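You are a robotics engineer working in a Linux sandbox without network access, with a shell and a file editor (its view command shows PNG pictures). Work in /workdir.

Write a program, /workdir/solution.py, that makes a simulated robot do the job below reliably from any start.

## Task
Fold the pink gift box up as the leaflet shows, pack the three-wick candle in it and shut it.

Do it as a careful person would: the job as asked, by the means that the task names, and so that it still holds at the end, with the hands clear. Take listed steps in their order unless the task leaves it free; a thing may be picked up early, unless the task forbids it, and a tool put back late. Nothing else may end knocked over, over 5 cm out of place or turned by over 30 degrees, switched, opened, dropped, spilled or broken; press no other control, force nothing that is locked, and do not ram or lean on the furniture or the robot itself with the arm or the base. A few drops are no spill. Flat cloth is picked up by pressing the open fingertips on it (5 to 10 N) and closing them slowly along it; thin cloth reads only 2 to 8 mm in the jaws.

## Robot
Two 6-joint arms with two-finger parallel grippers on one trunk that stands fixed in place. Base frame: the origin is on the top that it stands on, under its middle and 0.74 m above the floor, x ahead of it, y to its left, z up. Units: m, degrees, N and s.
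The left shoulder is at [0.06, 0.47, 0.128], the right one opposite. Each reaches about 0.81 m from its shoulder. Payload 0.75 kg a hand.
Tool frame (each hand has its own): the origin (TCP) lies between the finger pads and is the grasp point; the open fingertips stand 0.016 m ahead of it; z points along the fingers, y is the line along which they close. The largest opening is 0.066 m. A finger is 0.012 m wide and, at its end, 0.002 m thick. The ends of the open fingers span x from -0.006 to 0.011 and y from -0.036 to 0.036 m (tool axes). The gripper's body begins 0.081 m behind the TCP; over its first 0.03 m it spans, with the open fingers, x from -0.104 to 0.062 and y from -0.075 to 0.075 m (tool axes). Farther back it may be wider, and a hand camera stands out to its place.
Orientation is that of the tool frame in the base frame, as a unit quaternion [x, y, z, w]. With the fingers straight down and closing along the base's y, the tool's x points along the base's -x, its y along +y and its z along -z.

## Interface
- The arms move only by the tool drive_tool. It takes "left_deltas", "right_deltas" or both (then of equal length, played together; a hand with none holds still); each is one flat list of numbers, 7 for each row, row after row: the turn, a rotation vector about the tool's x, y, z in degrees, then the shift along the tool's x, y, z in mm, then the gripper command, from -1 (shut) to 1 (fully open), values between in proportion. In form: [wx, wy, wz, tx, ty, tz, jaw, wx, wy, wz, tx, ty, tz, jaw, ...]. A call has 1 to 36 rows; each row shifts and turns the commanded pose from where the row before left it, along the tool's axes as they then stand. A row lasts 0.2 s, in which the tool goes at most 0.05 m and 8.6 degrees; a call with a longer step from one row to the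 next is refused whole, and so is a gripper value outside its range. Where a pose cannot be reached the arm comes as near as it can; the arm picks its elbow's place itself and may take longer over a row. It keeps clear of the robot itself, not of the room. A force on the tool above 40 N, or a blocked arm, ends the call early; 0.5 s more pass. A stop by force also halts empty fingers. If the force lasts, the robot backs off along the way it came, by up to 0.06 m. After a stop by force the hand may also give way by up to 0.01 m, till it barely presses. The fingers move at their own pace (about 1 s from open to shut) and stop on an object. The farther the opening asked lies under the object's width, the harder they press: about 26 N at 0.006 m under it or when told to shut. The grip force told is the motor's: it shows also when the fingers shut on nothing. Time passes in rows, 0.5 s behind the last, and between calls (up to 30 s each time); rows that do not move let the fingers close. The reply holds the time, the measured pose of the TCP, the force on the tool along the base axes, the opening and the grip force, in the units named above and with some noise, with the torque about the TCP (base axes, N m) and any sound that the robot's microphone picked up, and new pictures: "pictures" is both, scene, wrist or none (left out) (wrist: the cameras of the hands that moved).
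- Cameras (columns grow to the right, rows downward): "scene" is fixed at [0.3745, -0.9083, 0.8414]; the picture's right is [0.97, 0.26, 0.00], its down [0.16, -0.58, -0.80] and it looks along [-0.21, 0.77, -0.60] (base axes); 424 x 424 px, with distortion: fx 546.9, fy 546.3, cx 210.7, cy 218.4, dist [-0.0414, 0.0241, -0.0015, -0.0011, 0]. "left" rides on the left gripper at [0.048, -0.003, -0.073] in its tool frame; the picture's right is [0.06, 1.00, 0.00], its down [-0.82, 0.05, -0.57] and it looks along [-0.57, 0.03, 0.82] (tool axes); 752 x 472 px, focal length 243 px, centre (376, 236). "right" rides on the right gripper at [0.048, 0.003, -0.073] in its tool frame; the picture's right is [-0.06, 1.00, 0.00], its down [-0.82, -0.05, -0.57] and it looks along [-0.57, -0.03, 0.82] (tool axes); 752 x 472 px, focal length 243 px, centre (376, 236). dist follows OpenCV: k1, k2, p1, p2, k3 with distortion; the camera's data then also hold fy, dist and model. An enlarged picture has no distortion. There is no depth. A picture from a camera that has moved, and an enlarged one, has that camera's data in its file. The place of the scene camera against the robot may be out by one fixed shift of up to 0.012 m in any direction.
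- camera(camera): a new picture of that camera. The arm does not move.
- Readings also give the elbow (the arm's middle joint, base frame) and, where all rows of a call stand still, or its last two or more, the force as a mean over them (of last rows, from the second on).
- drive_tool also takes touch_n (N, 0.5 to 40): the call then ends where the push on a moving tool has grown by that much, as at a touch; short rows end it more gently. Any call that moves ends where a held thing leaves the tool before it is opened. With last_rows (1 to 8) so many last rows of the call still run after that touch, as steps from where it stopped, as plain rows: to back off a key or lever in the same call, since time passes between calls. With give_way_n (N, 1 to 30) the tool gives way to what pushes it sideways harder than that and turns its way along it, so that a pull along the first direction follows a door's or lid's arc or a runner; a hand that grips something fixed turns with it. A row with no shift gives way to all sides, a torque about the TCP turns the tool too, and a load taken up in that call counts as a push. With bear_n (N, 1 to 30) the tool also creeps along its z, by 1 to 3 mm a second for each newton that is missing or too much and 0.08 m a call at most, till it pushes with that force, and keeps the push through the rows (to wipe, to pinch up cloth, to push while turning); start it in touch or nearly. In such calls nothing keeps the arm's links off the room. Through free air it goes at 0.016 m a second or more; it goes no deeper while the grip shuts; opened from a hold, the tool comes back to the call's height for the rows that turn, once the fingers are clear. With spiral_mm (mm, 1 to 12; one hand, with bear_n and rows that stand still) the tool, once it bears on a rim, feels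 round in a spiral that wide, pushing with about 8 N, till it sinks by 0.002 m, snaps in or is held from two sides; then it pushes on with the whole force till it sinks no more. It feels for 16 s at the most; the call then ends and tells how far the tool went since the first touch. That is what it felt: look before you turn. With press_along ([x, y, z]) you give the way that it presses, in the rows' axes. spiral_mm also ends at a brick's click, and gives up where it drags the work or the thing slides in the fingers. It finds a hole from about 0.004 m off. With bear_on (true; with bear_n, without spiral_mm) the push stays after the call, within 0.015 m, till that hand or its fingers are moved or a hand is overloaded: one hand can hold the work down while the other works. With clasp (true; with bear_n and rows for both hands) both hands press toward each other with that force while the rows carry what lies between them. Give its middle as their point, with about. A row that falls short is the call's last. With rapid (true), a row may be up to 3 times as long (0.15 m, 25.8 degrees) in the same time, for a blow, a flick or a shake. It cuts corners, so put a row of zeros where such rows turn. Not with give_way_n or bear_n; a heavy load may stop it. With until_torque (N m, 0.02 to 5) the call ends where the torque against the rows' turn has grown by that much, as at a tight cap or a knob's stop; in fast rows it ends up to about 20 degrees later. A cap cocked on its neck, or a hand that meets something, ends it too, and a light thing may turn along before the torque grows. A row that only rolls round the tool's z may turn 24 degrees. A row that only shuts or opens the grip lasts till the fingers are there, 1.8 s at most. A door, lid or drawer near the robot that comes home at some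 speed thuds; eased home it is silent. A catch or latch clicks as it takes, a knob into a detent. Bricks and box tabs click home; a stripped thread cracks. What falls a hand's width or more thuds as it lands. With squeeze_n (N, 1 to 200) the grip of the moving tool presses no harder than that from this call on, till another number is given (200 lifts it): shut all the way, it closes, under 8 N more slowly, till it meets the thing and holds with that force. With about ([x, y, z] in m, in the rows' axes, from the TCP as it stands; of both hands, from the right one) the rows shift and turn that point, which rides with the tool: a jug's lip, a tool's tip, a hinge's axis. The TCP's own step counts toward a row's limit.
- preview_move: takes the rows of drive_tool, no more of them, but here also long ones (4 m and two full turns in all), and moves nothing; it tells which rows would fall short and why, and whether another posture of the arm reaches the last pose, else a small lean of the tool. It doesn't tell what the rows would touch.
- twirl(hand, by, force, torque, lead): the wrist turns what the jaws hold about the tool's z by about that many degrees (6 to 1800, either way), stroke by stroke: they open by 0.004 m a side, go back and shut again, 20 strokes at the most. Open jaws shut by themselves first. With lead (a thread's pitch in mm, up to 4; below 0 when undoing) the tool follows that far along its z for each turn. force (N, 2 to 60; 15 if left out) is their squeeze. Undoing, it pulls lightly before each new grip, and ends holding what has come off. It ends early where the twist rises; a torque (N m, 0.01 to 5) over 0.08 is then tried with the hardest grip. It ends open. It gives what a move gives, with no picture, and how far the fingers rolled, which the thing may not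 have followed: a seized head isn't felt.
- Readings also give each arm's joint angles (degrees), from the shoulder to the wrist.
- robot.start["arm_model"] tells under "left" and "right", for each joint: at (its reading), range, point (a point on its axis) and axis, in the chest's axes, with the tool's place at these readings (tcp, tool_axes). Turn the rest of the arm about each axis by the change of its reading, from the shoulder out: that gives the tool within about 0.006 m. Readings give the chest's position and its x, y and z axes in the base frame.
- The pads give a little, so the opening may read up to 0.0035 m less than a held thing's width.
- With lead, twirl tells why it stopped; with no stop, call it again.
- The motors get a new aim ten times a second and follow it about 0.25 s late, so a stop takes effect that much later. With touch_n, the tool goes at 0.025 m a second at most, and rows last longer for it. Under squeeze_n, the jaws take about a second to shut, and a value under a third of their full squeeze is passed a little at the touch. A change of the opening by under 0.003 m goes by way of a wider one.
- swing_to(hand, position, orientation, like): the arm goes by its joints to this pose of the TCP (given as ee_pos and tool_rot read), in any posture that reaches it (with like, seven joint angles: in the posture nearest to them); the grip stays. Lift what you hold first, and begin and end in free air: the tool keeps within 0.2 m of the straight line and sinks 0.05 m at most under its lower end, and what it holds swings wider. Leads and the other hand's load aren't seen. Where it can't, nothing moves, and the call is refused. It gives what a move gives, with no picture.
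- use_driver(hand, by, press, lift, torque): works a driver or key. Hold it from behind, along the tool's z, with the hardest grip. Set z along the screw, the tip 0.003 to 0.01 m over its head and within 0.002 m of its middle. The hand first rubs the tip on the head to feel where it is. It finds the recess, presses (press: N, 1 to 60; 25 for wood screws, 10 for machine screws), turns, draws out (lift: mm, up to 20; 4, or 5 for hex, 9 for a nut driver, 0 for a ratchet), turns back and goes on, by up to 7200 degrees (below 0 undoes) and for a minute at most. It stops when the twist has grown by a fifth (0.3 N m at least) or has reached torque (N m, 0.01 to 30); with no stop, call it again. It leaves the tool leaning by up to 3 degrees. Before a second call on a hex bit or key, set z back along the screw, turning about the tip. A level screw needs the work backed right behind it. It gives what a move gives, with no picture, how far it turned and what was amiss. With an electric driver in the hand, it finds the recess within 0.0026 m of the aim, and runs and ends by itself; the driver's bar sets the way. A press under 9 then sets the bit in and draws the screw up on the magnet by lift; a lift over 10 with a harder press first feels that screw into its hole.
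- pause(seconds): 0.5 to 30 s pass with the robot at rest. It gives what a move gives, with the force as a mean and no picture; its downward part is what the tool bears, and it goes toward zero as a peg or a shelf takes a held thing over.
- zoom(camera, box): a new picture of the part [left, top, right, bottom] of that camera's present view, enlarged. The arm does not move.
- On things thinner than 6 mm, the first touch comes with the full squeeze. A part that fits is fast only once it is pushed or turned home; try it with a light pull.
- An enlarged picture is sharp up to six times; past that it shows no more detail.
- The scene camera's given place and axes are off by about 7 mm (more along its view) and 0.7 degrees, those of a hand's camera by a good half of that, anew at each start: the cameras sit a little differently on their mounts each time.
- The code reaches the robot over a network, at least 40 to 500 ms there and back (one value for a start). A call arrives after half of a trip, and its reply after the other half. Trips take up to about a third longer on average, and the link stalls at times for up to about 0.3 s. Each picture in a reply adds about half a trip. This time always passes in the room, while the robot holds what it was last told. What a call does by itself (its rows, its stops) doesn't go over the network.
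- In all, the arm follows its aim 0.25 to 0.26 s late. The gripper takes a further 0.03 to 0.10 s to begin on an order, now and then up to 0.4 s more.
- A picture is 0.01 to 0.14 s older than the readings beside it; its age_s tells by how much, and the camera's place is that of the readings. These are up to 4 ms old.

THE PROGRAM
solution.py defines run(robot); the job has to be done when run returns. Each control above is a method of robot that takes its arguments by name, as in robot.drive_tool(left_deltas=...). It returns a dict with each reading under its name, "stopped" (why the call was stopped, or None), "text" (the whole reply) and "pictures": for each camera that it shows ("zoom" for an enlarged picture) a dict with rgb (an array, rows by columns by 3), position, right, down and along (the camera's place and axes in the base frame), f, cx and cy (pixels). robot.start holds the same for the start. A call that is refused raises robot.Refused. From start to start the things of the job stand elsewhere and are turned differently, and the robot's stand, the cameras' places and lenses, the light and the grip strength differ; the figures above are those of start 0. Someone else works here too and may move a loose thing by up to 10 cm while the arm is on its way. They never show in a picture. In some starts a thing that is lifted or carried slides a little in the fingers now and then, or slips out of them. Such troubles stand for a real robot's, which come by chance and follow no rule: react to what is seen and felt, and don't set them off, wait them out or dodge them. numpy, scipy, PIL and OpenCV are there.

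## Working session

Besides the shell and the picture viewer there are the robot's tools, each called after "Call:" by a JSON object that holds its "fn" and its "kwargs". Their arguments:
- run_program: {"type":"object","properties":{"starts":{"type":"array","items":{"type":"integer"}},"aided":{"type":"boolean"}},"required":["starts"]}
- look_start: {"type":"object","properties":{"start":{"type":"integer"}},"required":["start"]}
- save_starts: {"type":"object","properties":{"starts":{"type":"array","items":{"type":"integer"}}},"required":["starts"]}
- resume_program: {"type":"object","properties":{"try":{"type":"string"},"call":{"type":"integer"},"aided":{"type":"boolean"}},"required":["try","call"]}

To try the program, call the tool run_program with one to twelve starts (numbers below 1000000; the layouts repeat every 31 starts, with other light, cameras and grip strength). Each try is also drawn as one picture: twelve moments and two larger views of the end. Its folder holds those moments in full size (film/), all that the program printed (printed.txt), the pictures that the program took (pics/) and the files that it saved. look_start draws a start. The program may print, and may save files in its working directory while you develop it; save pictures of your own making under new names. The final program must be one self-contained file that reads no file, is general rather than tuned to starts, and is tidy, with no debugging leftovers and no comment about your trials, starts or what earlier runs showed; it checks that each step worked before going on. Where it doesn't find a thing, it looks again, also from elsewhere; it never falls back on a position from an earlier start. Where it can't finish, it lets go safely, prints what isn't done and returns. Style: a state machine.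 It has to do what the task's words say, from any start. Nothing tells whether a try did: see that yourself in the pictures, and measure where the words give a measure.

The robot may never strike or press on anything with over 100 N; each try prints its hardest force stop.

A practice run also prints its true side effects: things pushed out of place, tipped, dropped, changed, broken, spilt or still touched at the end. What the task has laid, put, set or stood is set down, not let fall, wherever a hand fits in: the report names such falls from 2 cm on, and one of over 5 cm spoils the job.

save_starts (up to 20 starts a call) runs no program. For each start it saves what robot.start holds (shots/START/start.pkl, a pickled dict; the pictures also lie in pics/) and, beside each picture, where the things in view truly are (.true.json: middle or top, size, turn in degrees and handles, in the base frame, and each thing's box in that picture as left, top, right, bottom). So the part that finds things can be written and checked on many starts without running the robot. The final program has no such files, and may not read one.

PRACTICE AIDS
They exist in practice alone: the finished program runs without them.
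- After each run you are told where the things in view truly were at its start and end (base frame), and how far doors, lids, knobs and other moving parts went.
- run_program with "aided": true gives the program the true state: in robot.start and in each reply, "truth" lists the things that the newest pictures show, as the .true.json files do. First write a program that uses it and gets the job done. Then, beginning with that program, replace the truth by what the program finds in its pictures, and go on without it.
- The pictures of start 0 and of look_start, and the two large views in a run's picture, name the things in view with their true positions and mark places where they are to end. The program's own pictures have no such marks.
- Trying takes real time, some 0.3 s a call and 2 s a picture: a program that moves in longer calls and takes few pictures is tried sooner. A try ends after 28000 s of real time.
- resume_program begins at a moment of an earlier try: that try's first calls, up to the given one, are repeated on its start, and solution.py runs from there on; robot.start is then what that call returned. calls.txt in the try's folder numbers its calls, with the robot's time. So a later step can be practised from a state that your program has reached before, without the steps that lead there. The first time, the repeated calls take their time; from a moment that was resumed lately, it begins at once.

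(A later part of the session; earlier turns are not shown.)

```bash
cd /workdir; ls; ls src dev; wc -l src/*
```

```text
__pycache__
dev
geo.py
pics
runs
shots
solution.py
src
start0
dev:
c29.py
cal.pkl
clr.py
core.py
dr.sh
dry.py
e1.py
e10.py
e11.py
e12.py
e13.py
e14.py
e15.py
e16.py
e17.py
e18.py
e19.py
e2.py
e20.py
e21.py
e22.py
e23.py
e24.py
e3.py
e4.py
e5.py
e6.py
e7.py
e8.py
e9.py
fo.py
geo.py
lg.sh
lib0.py
mk.sh
mk2.sh
mont.py
mot.py
qc.py
rect.py
rs.py
srch.py
st.py
state.py
t.py
v0.py

src:
a_base.py
b_box.py
c_track.py
c_vision.py
d_rig.py
e_look.py
f_steps.py
g_main.py
  131 src/a_base.py
  122 src/b_box.py
    7 src/c_track.py
  240 src/c_vision.py
  262 src/d_rig.py
  147 src/e_look.py
  538 src/f_steps.py
   81 src/g_main.py
 1528 total
```

```bash
cd /workdir; cat src/a_base.py src/b_box.py
```

```text
"""Folds the pink gift box, packs the three-wick candle in it and shuts it.

Lengths are in mm, angles in degrees (joint angles in radians), forces in N. The box frame has its origin under
the middle of the box's floor, u toward the front wall and v toward the left wall. Moves are written for the left
hand and mirrored for the right one.
"""
import re
from dataclasses import dataclass, replace

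import cv2
import numpy as np
from scipy.optimize import least_squares
from scipy.spatial.transform import Rotation

LEFT, RIGHT = 'left', 'right'
HANDS = (LEFT, RIGHT)
SIDE = {LEFT: 1, RIGHT: -1}
OTHER = {LEFT: RIGHT, RIGHT: LEFT}
X, Y, Z = np.eye(3)
rad, deg, norm = np.radians, np.degrees, np.linalg.norm


class Trouble(Exception):
    """A step did not go as it should."""


# ---------------------------------------------------------------------------------------------------- geometry

def sin(angle):
    return np.sin(rad(angle))


def cos(angle):
    return np.cos(rad(angle))


def vec(*parts):
    return np.array(parts, float)


def unit(vectors):
    return vectors / (norm(vectors, axis=-1, keepdims=True) + 1e-12)


def rot(vector):
    """The matrix of a rotation vector given in radians."""
    return cv2.Rodrigues(np.asarray(vector, float))[0]


def rotvec(matrix):
    return Rotation.from_matrix(matrix).as_rotvec()


def pose(axes=np.eye(3), origin=(0, 0, 0)):
    frame = np.eye(4)
    frame[:3, :3], frame[:3, 3] = axes, origin
    return frame


def place(x, y, turn):
    """A frame that lies on the table."""
    return pose(rot(Z * rad(turn)), (x, y, 0))


def heading(frame):
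    return deg(np.arctan2(frame[1, 0], frame[0, 0]))


def inverse(frame):
    return pose(frame[:3, :3].T, -frame[:3, :3].T @ frame[:3, 3])


def carry(frame, points):
    return np.asarray(points, float) @ frame[:3, :3].T + frame[:3, 3]


def nudged(frame, step):
    """The frame shifted by step[:3] and turned about its own origin by step[3:] degrees."""
    return pose(rot(rad(step[3:])) @ frame[:3, :3], frame[:3, 3] + step[:3])


def offset(frame, start):
    """The step by which start is nudged into frame."""
    return np.r_[frame[:3, 3] - start[:3, 3], deg(rotvec(frame[:3, :3] @ start[:3, :3].T))]


# --------------------------------------------------------------------------------------------------- arm model

SHOULDER = {hand: vec(60, 470 * SIDE[hand], 128) for hand in HANDS}
FLANGE = np.array([[0., 0, 1], [0, 1, 0], [-1, 0, 0]])
TIP = vec(4.5, 0, 16)
STIFFNESS = vec(43, 265, 227, 10.4, 37, 10.4)
FRICTION = rad([[-.2, -1.7, -.8, -.2, -.2, -.25], [.2, -.15, .3, .2, .3, .2]])


def forward(hand, q):
    upper = rot(Z * q[0]) @ rot(Y * q[1])
    fore = upper @ rot(Y * (q[2] - np.pi / 2))
    wrist = fore @ rot(X * q[3]) @ rot(Y * q[4]) @ rot(X * q[5])
    return pose(wrist @ FLANGE, SHOULDER[hand] + upper @ (60, 0, 300) + fore[:, 0] * 300 + wrist[:, 0] * 200)


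def postures(hand, tool):
    """The joint angles that reach a pose of the tool: with the wrist bent down, and with it bent up."""
    wrist = tool[:3, 3] - 200 * tool[:3, 2] - SHOULDER[hand]
    upper, crook = np.hypot(60, 300), np.arctan2(60, 300)
    reach = min(norm(wrist), upper + 299.9)
    waist = np.arctan2(wrist[1], wrist[0])
    shoulder = (np.arctan2(norm(wrist[:2]), wrist[2]) - crook
                - np.arccos((upper ** 2 + reach ** 2 - 300 ** 2) / (2 * upper * reach)))
    elbow = np.pi + crook - np.arccos((upper ** 2 + 300 ** 2 - reach ** 2) / (2 * upper * 300))
    m = (rot(Z * waist) @ rot(Y * (shoulder + elbow - np.pi / 2))).T @ tool[:3, :3] @ FLANGE.T
    return [vec(waist, shoulder, elbow, np.arctan2(s * m[1, 0], -s * m[2, 0]),
                s * np.arccos(np.clip(m[0, 0], -1, 1)), np.arctan2(s * m[0, 1], s * m[0, 2])) for s in (1, -1)]


def nearest_posture(hand, tool, near):
    return min(postures(hand, tool), key=lambda q: abs(q - near).sum())


def jacobian(hand, q):
    """Motion of the fingertips (m, radians) for a radian of each joint."""
    tool = forward(hand, q)
    columns = []
    for step in np.eye(6) * 1e-5:
        change = (forward(hand, q + step) - tool) * 1e5
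        spin = change[:3, :3] @ tool[:3, :3].T
        columns.append([*carry(change, TIP) / 1000, spin[2, 1], spin[0, 2], spin[1, 0]])
    return np.array(columns).T


# --------------------------------------------------------------------------------------------------- box model

def box_panels():
    """For each panel: its parent, a point of its crease, the way it points from there and its outline, all flat."""
    def both_halves(half):
        return half + [(u, -v) for u, v in half[::-1]]

    panels = {
        'floor': (None, (0, 0), (1, 0), both_halves([(54, 88.3), (-54, 88.3)])),
        'front': ('floor', (54, 0), (1, 0), both_halves([(96, 2), (97.5, 6), (101, 9.5), (106, 11), (106, 85.3),
                                                         (54, 85.3)])),
        'back': ('floor', (-54, 0), (-1, 0), both_halves([(-54, 85.3), (-107, 85.3)])),
        'lid': ('back', (-107, 0), (-1, 0), both_halves([(-107, 77), (-211.7, 77)])),
        'tuck': ('lid', (-211.7, 0), (-1, 0), both_halves([(-211.7, 73.3), (-236, 73.3), (-244, 71.5),
                                                           (-251.5, 66.5), (-256, 60), (-258, 52)]))}
    ear = [(56.5, 85), (103.8, 85), (102.3, 109), (88.3, 134), (60, 134), (56.5, 130.5)]
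    wing = [(-109.5, 77), (-110.5, 85), (-114, 92), (-120, 99), (-128, 106), (-140, 114), (-153, 121.3),
            (-189, 121.3), (-204.5, 77)]
    inner = [(50.5, 148.1), (48, 198), (38, 198), (38, 201), (18, 201), (18, 198)]
    for side, sign in SIDE.items():
        for name, parent, crease, outline in (
                ('front ear', 'front', 85, ear),
                ('back ear', 'back', 85, [(-u, v) for u, v in ear[::-1]]),
                ('wing', 'lid', 77, wing),
                ('outer', 'floor', 88.3, [(55, 88.3), (55, 141.3), (-55, 141.3), (-55, 88.3)]),
                ('top', f'{side} outer', 141.3, [(50.5, 141.3), (50.5, 148.1), (-50.5, 148.1), (-50.5, 141.3)]),
                ('inner', f'{side} top', 148.1, inner + [(-u, v) for u, v in inner[::-1]])):
            panels[f'{side} {name}'] = (parent, (0, crease * sign), (0, sign),
                                        [(u, v * sign) for u, v in outline[::sign]])
    return panels


PANELS = box_panels()
NAMES = list(PANELS)
CREASES = NAMES[1:]
FLAT = dict.fromkeys(CREASES, 0.)
CREASE_POINT = np.array([(*point, 1.5) for _, point, _, _ in PANELS.values()])
CREASE_AXIS = np.array([(way[1], -way[0], 0.) for _, _, way, _ in PANELS.values()])
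PARENT = [NAMES.index(parent or 'floor') for parent, *_ in PANELS.values()]
CANDLE = vec(125, 52, 34)


def folded(angles):
    """For each panel, the frame that takes its flat outline to its place in the box frame."""
    frames = [np.eye(4)]
    for k, name in enumerate(CREASES, 1):
        turn = rot(CREASE_AXIS[k] * rad(angles[name]))
        frames.append(frames[PARENT[k]] @ pose(turn, CREASE_POINT[k] - turn @ CREASE_POINT[k]))
    return np.array(frames)


def panel_chart():
    """The number of the panel at each half millimetre of the flat blank; -1 beside it."""
    chart = np.full((1200, 1200), -1, 'i2')
    for k, (*_, outline) in enumerate(PANELS.values()):
        cv2.fillPoly(chart, [np.round(np.array(outline)[:, ::-1] * 2 + 600).astype('i4')], k)
    return chart


CHART = panel_chart()


def panel_at(points):
    index = np.clip(np.round(points[..., :2] * 2 + 600), 0, 1199).astype(int)
    return CHART[index[..., 0], index[..., 1]]


def along_outline(outline, spacing):
    """Evenly spread points of a counter-clockwise outline, and the outward normal at each."""
    points, normals = [], []
    for start, end in zip(np.array(outline, float), np.roll(outline, -1, 0)):
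        count = max(1, round(norm(end - start) / spacing))
        points += [(*start + (end - start) * (k + .5) / count, 0) for k in range(count)]
        normals += [np.cross((*unit(end - start), 0), Z)] * count
    return np.array(points), np.array(normals)


def rim_samples():
    """Points on all panels' rims: place, normal, panel, and the crease that they lie on (0 on a cut edge)."""
    samples = []
    for k, (*_, outline) in enumerate(PANELS.values()):
        points, normals = along_outline(outline, 4)
        beside = panel_at(points + .8 * normals)
        crease = [k if j == PARENT[k] else j if j > 0 and PARENT[j] == k else 0 for j in beside]
        samples.append((points, normals, np.full(len(points), k), crease))
    return [np.concatenate(column) for column in zip(*samples)]


def turned_by():
    """Table of which crease (column) moves which panel (row)."""
    table = np.eye(len(NAMES))
    for k in range(1, len(NAMES)):
        table[k] += table[PARENT[k]]
    return table[:, 1:]


RIM, RIM_NORMAL, RIM_PANEL, RIM_CREASE = rim_samples()
TURNED_BY = turned_by()
FACE = np.array([(u, v, 1.5) for u in range(-250, 110, 14) for v in range(-196, 200, 14)])
FACE = FACE[panel_at(FACE) >= 0]


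@dataclass
class Box:
    """Where the box is, and how far each crease is folded."""
    frame: np.ndarray
    angles: dict

    def bent(self, angles):
        return Box(self.frame, {**self.angles, **angles})

    def panels(self):
        return self.frame @ folded(self.angles)

    def face_points(self):
        return on_panels(self.panels()[panel_at(FACE)], FACE)


def on_panels(frames, points):
    return np.einsum('nij,nj->ni', frames[:, :3, :3], points) + frames[:, :3, 3]
```

```bash
cd /workdir; cat src/c_vision.py src/c_track.py src/e_look.py
```

```text
# ------------------------------------------------------------------------------------------------------ vision

def ramp(value, low, high):
    return np.clip((value - low) / (high - low), 0, 1)


def given_camera(picture):
    left, _, right = np.linalg.svd(np.column_stack([picture['right'], picture['down'], picture['along']]))
    return pose(left @ right, np.array(picture['position']) * 1000)


class View:
    """A picture, sorted by colour, with its camera's place and how far that may be off (mm, degrees)."""

    def __init__(self, picture, camera, slack):
        self.camera, self.slack = camera, np.repeat(slack, 3)
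        self.focal, self.centre = picture['f'], vec(picture['cx'], picture['cy']) - .5
        self.rgb = cv2.GaussianBlur(picture['rgb'].astype('f4'), (0, 0), .6) + 4
        red, green, blue = np.log(self.rgb).transpose(2, 0, 1)
        magenta, lit = red + blue - 2 * green, ramp(self.rgb[..., 0], 45, 65)
        self.pink = ramp(magenta, .1, .22) * ramp(red - green, .08, .16) * ramp(blue - green, -.35, -.25) * lit
        self.wood = ramp(-magenta, .04, .12) * ramp(green - blue, .2, .3) * ramp(red - green, .03, .1) * lit
        self.wax = (ramp(blue - green, -.33, -.25) * ramp(-magenta, -.14, -.08) * ramp(green - red, -.22, -.16)
                    * ramp(self.rgb[..., 1], 105, 135))

    def project(self, points):
        """Picture positions of points; far outside the picture for those behind the camera."""
        local = carry(inverse(self.camera), points)
        depth = local[..., 2:]
        return np.where(depth > 10, local[..., :2] / np.maximum(depth, 10) * self.focal + self.centre, -999)

    def read(self, layer, spots):
        """The layer's values at a table of picture positions."""
        return cv2.remap(layer, spots.astype('f4'), None, cv2.INTER_LINEAR)

    def across(self, points, along, outward):
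        """For points on an edge: picture position, the edge's normal there, and pixels along it for a mm's shift."""
        spots = self.project(points)
        normal = unit(self.project(points + .1 * along) - spots) @ [[0, -1], [1, 0]]
        normal *= np.sign(((self.project(points + .1 * outward) - spots) * normal).sum(1))[:, None]
        local = carry(inverse(self.camera), points)
        gain = np.c_[normal, -(normal * local[:, :2]).sum(1) / local[:, 2]] * self.focal / local[:, 2:]
        return spots, normal, gain @ self.camera[:3, :3].T

    def edges(self, inside, spots, normal, reach):
        """How far along each normal a patch of the layer inside ends in an edge, and how plain that edge is."""
        steps = np.arange(-reach - 3, reach + 3.1, .5)
        lines = spots[:, None] + normal[:, None] * steps[:, None]
        colour, patch = self.read(self.rgb, lines), self.read(inside, lines)
        slope = norm(colour[:, 7:-3] - colour[:, 3:-7], axis=2)
        before, here, after = slope[:, :-2], slope[:, 1:-1], slope[:, 2:]
        plain = (ramp(here / (norm(colour[:, 2:-10], axis=2) + 1), .03, .14) * patch[:, 2:-10]
                 * (.7 + .3 * ramp(patch[:, 2:-10] - patch[:, 9:-3], 0, .5))
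                 * (here >= np.maximum(before, after)) * (colour[:, 12:, 0] > 3))
        best = np.arange(len(spots)), (plain * np.exp(-(steps[6:-6] / reach) ** 2 / 2)).argmax(1)
        shift = (after - before)[best] / (8 * here - 4 * before - 4 * after + 1e-3)[best]
        return steps[6:-6][best[1]] + np.clip(shift, -.25, .25), plain[best]


def seen_rims(box, view):
    """The points of the box's rims that the view should show: place, panel, and what View.across tells of them."""
    frames = box.panels()
    eye = np.einsum('kji,kj->ki', frames[:, :3, :3], view.camera[:3, 3] - frames[:, :3, 3])
    fold = vec(180, *(box.angles[name] for name in CREASES))[RIM_CREASE]
    facing = unit(eye[RIM_PANEL] - RIM - 1.5 * Z)[:, 2]
    mitre = -np.sign(facing) * 1.5 * np.tan(rad(np.clip(fold, -100, 100)) / 2) * (RIM_CREASE > 0)
    flat = RIM + RIM_NORMAL * mitre[:, None] + np.outer(1.5 + 1.5 * np.sign(facing), Z)
    points = on_panels(frames[RIM_PANEL], flat)
    spots = view.project(points)
    index = np.flatnonzero((abs(fold) > 35) & (abs(facing) > .12) & (spots > 4).all(1)
                           & (spots < np.array(view.pink.shape[::-1]) - 5).all(1))
    local = (points[index] - frames[:, None, :3, 3]) @ frames[:, :3, :3]
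    ray = eye[:, None] - local
    share = (1.5 - local[..., 2]) / np.where(ray[..., 2] == 0, 1e-9, ray[..., 2])
    hidden = (share > 0) & (share < 1) & (panel_at(local + ray * share[..., None]) == np.arange(len(NAMES))[:, None])
    index = index[~hidden.any(0)]
    axes = frames[RIM_PANEL[index], :3, :3]
    outward = np.einsum('nij,nj->ni', axes, RIM_NORMAL[index])
    return points[index], RIM_PANEL[index], *view.across(points[index], np.cross(axes[:, :, 2], outward), outward)


def robust_step(rows, misses, weights, reach, total, slack):
    """The step that best makes up for the misses, outliers apart, with total + step held within slack of zero.

    Gives the step and the weight matrix of what the misses told about it.
    """
    step = np.zeros(len(slack))
    for width in (reach, reach / 2, reach / 3, reach / 4):
        weighed = rows.T * weights / (1 + ((misses - rows @ step) / max(width, .8)) ** 2)
        step = np.linalg.solve(weighed @ rows + np.diag(slack ** -2), weighed @ misses - total / slack ** 2)
    return step, weighed @ rows


def align(box, views, frame_slack, angle_slack, reaches):
    """Shifts the box, its creases and the cameras, each within its slack, until the rims lie on the edges seen.

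    Gives the box, the number of rim points that fit, and the weight matrix of what the edges told.
    """
    slack = np.r_[frame_slack, [angle_slack.get(name, 1e-3) for name in CREASES], *(view.slack for view in views)]
    first = 6 + len(CREASES)
    total = np.zeros(len(slack))
    for reach in reaches:
        rows, misses, weights = [np.zeros((0, len(slack)))], [[]], [[]]
        frames = box.panels()[1:]
        axes, pivots = np.einsum('kij,kj->ki', frames[:, :3, :3], CREASE_AXIS[1:]), on_panels(frames, CREASE_POINT[1:])
        for k, view in enumerate(views):
            points, panel, spots, normal, gain = seen_rims(box, view)
            if not len(points):
                continue
            miss, plain = view.edges(view.pink, spots, normal, reach)
            row = np.zeros((len(points), len(slack)))
            row[:, :6] = np.c_[gain, rad(np.cross(points - box.frame[:3, 3], gain))]
            row[:, 6:first] = rad((np.cross(points[:, None] - pivots, gain[:, None]) * axes).sum(2)) * TURNED_BY[panel]
            row[:, first + 6 * k:first + 6 * k + 6] = -np.c_[gain, rad(np.cross(points - view.camera[:3, 3], gain))]
            spread = np.hypot(.6, .5 * norm(gain, axis=1))
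            rows.append(row / spread[:, None])
            misses.append(miss / spread)
            weights.append(plain ** 2 / 4)
        rows, misses, weights = np.vstack(rows), np.concatenate(misses), np.concatenate(weights)
        step, told = robust_step(rows, misses, weights, reach, total, slack)
        total += step
        fitting = int(((abs(misses - rows @ step) < 1.2) & (weights > .05)).sum())
        box = Box(nudged(box.frame, step[:6]), {name: box.angles[name] + step[6 + k] for k, name in enumerate(CREASES)})
        for k, view in enumerate(views):
            view.camera = nudged(view.camera, step[first + 6 * k:first + 6 * k + 6])
    return box, fitting, told


def places_around(frame, reach, step, turn, turn_step):
    """A grid of frames on the table round the given one."""
    shifts = np.arange(-(reach // step), reach // step + 1) * step
    grid = np.stack(np.meshgrid(frame[0, 3] + shifts, frame[1, 3] + shifts), -1).reshape(-1, 2)
    turns = heading(frame) + np.arange(-(turn // turn_step), turn // turn_step + 1) * turn_step
    frames = np.repeat([place(0, 0, angle) for angle in turns], len(grid), 0)
    frames[:, :2, 3] = np.tile(grid, (len(turns), 1))
    return frames


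def best_place(frames, points, weights, views, layers):
    """Of many frames, the one that puts the weighted points on the highest values of the views' layers."""
    scores = []
    for batch in np.array_split(frames, len(frames) // 500 + 1):
        spread = points @ batch[:, :3, :3].transpose(0, 2, 1) + batch[:, None, :3, 3]
        scores.append(sum(view.read(layer, view.project(spread)) @ weights for view, layer in zip(views, layers)))
    return frames[np.concatenate(scores).argmax()]


def search_box(box, views, reach, turn):
    """Finds the box, with its creases as they are, within reach and turn of where it is taken to be."""
    points = Box(np.eye(4), box.angles).face_points()
    layers = [cv2.GaussianBlur(view.pink - view.wood, (0, 0), 2) for view in views]
    frame = box.frame
    for grid, some in (((reach, 16, turn, 8), points[::4]), ((16, 4, 8, 2), points[::2])):
        frame = best_place(places_around(frame, *grid), some, np.ones(len(some)), views, layers)
    return Box(frame, box.angles)


def oblong(length, width, spacing):
    """Points and normals round an oblong whose length lies along v."""
    return along_outline(vec((1, -1), (1, 1), (-1, 1), (-1, -1)) * (width / 2, length / 2), spacing)


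WAX_RIM, WAX_NORMAL = oblong(CANDLE[0] - 4, CANDLE[1] - 4, 4)


def search_candle(near, views, reach):
    """The likeliest frame of the candle's top, which is a white oblong with a dark border, at the height of near."""
    inside, border = oblong(105, 30, 15)[0], oblong(131, 58, 15)[0]
    points = np.vstack([inside, border]) + Z * near[2, 3]
    weights = np.r_[np.full(len(inside), 1 / len(inside)), np.full(len(border), -1 / len(border))]
    layers = [cv2.GaussianBlur(view.wax, (0, 0), 1.5) for view in views]
    frame = near
    for grid in ((reach, 8, 90, 10), (10, 2, 10, 2)):
        frame = best_place(places_around(frame, *grid), points, weights, views, layers)
    return nudged(frame, np.r_[Z * near[2, 3], 0, 0, 0])


def align_candle(top, views, slack):
    """Fits the frame of the candle's top to the edges seen; None if too little of it shows."""
    total, slack = np.zeros(6), vec(*slack)
    for reach in (14, 9, 6, 4, 3, 2):
        points, outward = carry(top, WAX_RIM), WAX_NORMAL @ top[:3, :3].T
        rows, misses, weights = [], [], []
        for view in views:
            spots, normal, gain = view.across(points, np.cross(top[:3, 2], outward), outward)
            miss, plain = view.edges(view.wax, spots, normal, reach)
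            spread = np.hypot(.6, norm(gain, axis=1))
            rows.append(np.c_[gain, rad(np.cross(points - top[:3, 3], gain))] / spread[:, None])
            misses.append(miss / spread)
            weights.append(plain ** 2 * (view.read(view.rgb, (spots + normal * (miss[:, None] + 1.5))[None])[0, :, 0]
                                         < .8 * view.read(view.rgb, (spots + normal * (miss[:, None] - 2))[None])[0, :, 0]))
        rows, misses, weights = np.vstack(rows), np.concatenate(misses), np.concatenate(weights)
        step = robust_step(rows, misses, weights, reach, total, slack)[0]
        total += step
        top = nudged(top, step)
    fits = ((abs(misses - rows @ step) < 1.5) & (weights > .3)).reshape(len(views), -1).any(0)
    ends = abs(WAX_NORMAL[:, 1]) > .5
    return top if fits[ends].mean() > .3 and fits[~ends].mean() > .4 else None


def finger_rims():
    """Points on the outline of the open fingers' ends as the hand's camera sees it, the way it runs, and outward."""
    upper, lower = vec(9.28, 33, 15.38), vec(-.17, 32.37, 13.82)
    samples = [[vector * (1, sign, 1) for vector in (start + way * t, way, outward)]
               for sign in (1, -1)
               for start, way, outward, ts in ((upper, vec(.208, .414, -1), X, np.linspace(3, 24, 12)),
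                                               (upper, lower - upper, vec(0, -1, 0), np.linspace(.25, .75, 6)),
                                               (lower, vec(-.335, .085, -1), -Y, np.linspace(3, 45, 14)))
               for t in ts]
    return np.array(samples).transpose(1, 0, 2)


def true_mount(pictures, given):
    """Where a hand's camera sits in the tool frame, from the open fingers in its pictures."""
    bright = np.quantile([picture['rgb'] for picture in pictures], .8, axis=0)
    view = View({**pictures[0], 'rgb': bright}, given, (0, 0))
    light = np.log(view.rgb.mean(2))
    dark = ramp(cv2.dilate(light, np.ones((13, 13))) - light, .15, .35)
    points, along, outward = finger_rims()
    normal = view.across(points, along, outward)[1]
    shifts = np.mgrid[-12:13, -12:13, -12:13].reshape(3, -1).T
    spots = view.project(points - shifts[:, None])
    contrast = view.read(light, spots + 2.5 * normal) - view.read(light, spots - 2.5 * normal)
    step = np.r_[shifts[np.clip(contrast, 0, .6).sum(1).argmax()], 0., 0, 0]

    def misses(step):
        view.camera = nudged(given, step)
        return np.r_[((view.project(points) - targets) * normal).sum(1) * plain * 2, step / (3, 3, 3, .3, .3, .3)]

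    for reach in (6, 4, 3, 2):
        view.camera = nudged(given, step)
        spots, normal, _ = view.across(points, along, outward)
        miss, plain = view.edges(dark, spots, normal, reach)
        targets = spots + normal * miss[:, None]
        step = least_squares(misses, step, loss='soft_l1').x
    if np.mean((abs(miss) < .7) & (plain > .5)) < .8:
        raise Trouble("the fingers are not plain in the hand's camera")
    return nudged(given, step)


def track(box, views, unsure):
    """The box as the views show it, from how it is expected to be; None if they do not bear that out."""
    slack = {name: 8 if name in unsure else 2 for name in CREASES}
    box, fitting, _ = align(box, views, (10, 10, .5, .3, .3, 4), slack, (14, 9, 6, 4, 3, 2))
    return box if fitting > 40 else None


# ----------------------------------------------------------------------------------------------------- looking

REST = Aim((250, 200, 150), lean(0, 30, 90), 66)
ARM_SLACK = np.r_[[3.] * 6, .6, .6, .6, .25, .25, .25, 1.5, 2, 2.5]
SCENE_SLACK = vec(15, 15, 15, .7, .7, .7)


@dataclass
class Sighting:
    """Where a camera stood, seen from the flat blank in one of its places, with the weights of that measurement."""
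    camera: str
    joints: np.ndarray
    blank: int
    frame: np.ndarray
    weights: np.ndarray


def sight_blank(box, view, noise):
    """The frame and the weights of a sighting; None if the view shows too little of the blank."""
    box = search_box(box, [view], 48, 16)
    _, fitting, told = align(box, [view], [1e-3] * 6, {}, (20, 14, 10, 7, 5, 3, 2, 2))
    if fitting < 120:
        return None
    axes = np.kron(np.eye(2), box.frame[:3, :3])
    spread = np.linalg.inv(axes.T @ told[-6:, -6:] @ axes + 1e-4 * np.eye(6)) + np.diag(np.repeat(noise, 3) ** 2)
    return inverse(box.frame) @ view.camera, np.linalg.cholesky(np.linalg.inv(spread)).T


class Rig(Mover):
    """The arms and the cameras, with what they last showed of the box and the candle."""

    def __init__(self, robot):
        super().__init__(robot)
        self.given_scene = given_camera(robot.start['pictures']['scene'])
        self.overview = View(robot.start['pictures']['scene'], self.given_scene, (0, 0))
        self.mounts, self.sightings, self.blanks = {}, [], []
        self.box = self.candle = self.holder = None
        self.table_level = 0

    def rest(self, *hands):
        frame, self.frame = self.frame, np.eye(4)
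        try:
            for hand in hands:
                if self.now(hand).rows_to(REST.but(gap=self.now(hand).gap), 5, 2) > 1:
                    self.swing(hand, REST)
                self.arms[hand].aim = self.arms[hand].aim.but(gap=66)
        finally:
            self.frame = frame

    def hand_pictures(self, hands):
        return self.play({hand: [self.arms[hand].aim] for hand in hands}, pictures='wrist')['pictures']

    def hand_views(self, hands):
        pictures = self.hand_pictures(hands)
        return [View(pictures[hand], self.arms[hand].tool(self.arms[hand].q) @ self.arms[hand].mount, (.8, .15))
                for hand in hands]

    def scene_view(self, points, margin, slack=(.3, .015)):
        """An enlarged picture of the scene camera that takes in the points, with a margin round them."""
        spots, size = self.overview.project(points), min(self.overview.pink.shape) - 1
        scale = self.overview.focal / norm(np.mean(points, 0) - self.overview.camera[:3, 3])
        half = np.clip(np.ptp(spots, axis=0).max() / 2 + margin * scale, 36, size / 2)
        middle = np.clip((spots.min(0) + spots.max(0)) / 2, half, size - half)
        picture = self.call('zoom', camera='scene', box=np.r_[middle - half, middle + half].astype(int).tolist())
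        picture = picture['pictures']['zoom']
        return View(picture, self.overview.camera @ inverse(self.given_scene) @ given_camera(picture), slack)

    def survey(self, tour):
        """Pictures the flat blank from the poses of the tour, and learns from that how arms and cameras are off."""
        x, y = self.box.frame[:2, 3]
        self.frame = place(np.clip(x, 200, 240), np.clip(y, -60, 60), 0)
        shots = []
        for aim in tour:
            self.go_both({hand: aim for hand in HANDS}, step=35, free=True)
            pictures = self.hand_pictures(HANDS)
            shots += [(hand, arm.q, pictures[hand]) for hand, arm in self.arms.items()]
        self.rest(*HANDS)
        for hand, arm in self.arms.items():
            if hand not in self.mounts:
                arm.mount = self.mounts[hand] = true_mount([shot[2] for shot in shots if shot[0] == hand], arm.mount)
        found = [(hand, q, sight_blank(self.box, View(picture, self.arms[hand].tool(q) @ self.arms[hand].mount, (25, 5)),
                                       (.5, .12))) for hand, q, picture in shots]
        found.append(('scene', None, sight_blank(self.box, self.scene_view(self.box.face_points(), 70, (15, 1)),
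                                                 (.3, .005))))
        fresh = [Sighting(camera, q, len(self.blanks), *seen) for camera, q, seen in found if seen]
        blanks, agree = self.calibrate(self.sightings + fresh, self.blanks + [self.box.frame])
        fresh = [seen for seen, agrees in zip(fresh, agree[len(self.sightings):]) if agrees]
        if min(sum(seen.camera == hand for seen in fresh) for hand in HANDS) < .6 * len(tour):
            raise Trouble('the pictures of the blank do not agree')
        self.sightings, self.blanks = self.sightings + fresh, blanks
        self.believe(Box(blanks[-1], self.box.angles))

    def calibrate(self, sightings, blanks):
        """Fits joint offsets, camera mounts and the blank's places; gives those, and which sightings agree."""
        slack = np.r_[ARM_SLACK, ARM_SLACK, SCENE_SLACK, np.tile((60, 60, 8), len(blanks))]

        def adopt(values):
            for arm, own in zip(self.arms.values(), values[:30].reshape(2, 15)):
                arm.bias, arm.shift = rad(own[:6]), own[12:] - 2 * Z
                arm.mount = nudged(self.mounts[arm.hand], own[6:12])
            self.overview.camera = nudged(self.given_scene, values[30:36])
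            return [nudged(frame, (x, y, 0, 0, 0, turn)) for frame, (x, y, turn) in zip(blanks, values[36:].reshape(-1, 3))]

        def misses(values):
            frames, out = adopt(values), []
            for seen in sightings:
                arm = self.arms.get(seen.camera)
                camera = arm.tool(seen.joints) @ arm.mount if arm else self.overview.camera
                out += [*seen.weights @ offset(seen.frame, inverse(frames[seen.blank]) @ camera)]
            return np.array(out)

        total = np.zeros(len(slack))
        for width in (60, 20, 10, 10):
            miss = misses(total)
            rows = np.array([(miss - misses(total + step)) * 1e3 for step in np.eye(len(slack)) * 1e-3]).T
            total += robust_step(rows, miss, np.ones(len(miss)), width, total, slack)[0]
        agree = norm(misses(total).reshape(-1, 6), axis=1) < 6
        for arm in self.arms.values():
            arm.aim = arm.aim_at(arm.goal, arm.aim.gap)
        return adopt(total), agree

    def believe(self, box):
        self.frame = place(*box.frame[:2, 3], heading(box.frame))
        self.box = Box(self.frame, box.angles)

    def look(self, expected=None):
        """Measures the box with all cameras, the free hands at rest; expected gives the creases that were worked on."""
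        expected = expected or {}
        box = Box(self.frame, self.box.angles).bent(expected)
        self.rest(*(hand for hand in HANDS if hand != self.holder))
        views = self.hand_views(HANDS) + [self.scene_view(box.face_points(), 25)]
        found = track(box, views, expected)
        if not found:
            views = self.hand_views(HANDS) + [self.scene_view(box.face_points(), 130)]
            found = track(search_box(box, views, 128, 40), views, CREASES)
        if not found:
            self.box = box
            raise Trouble('the box is not where it should be')
        self.believe(found)

    def confirm(self, hand):
        """Makes sure, with the camera of a hand that is about to touch the box, that the box is still in its place."""
        found = track(self.box, self.hand_views([hand]), ())
        if not found or norm(offset(found.frame, self.frame) * (1, 1, 0, 0, 0, 2)) > 6:
            raise Trouble('the box has moved')
```

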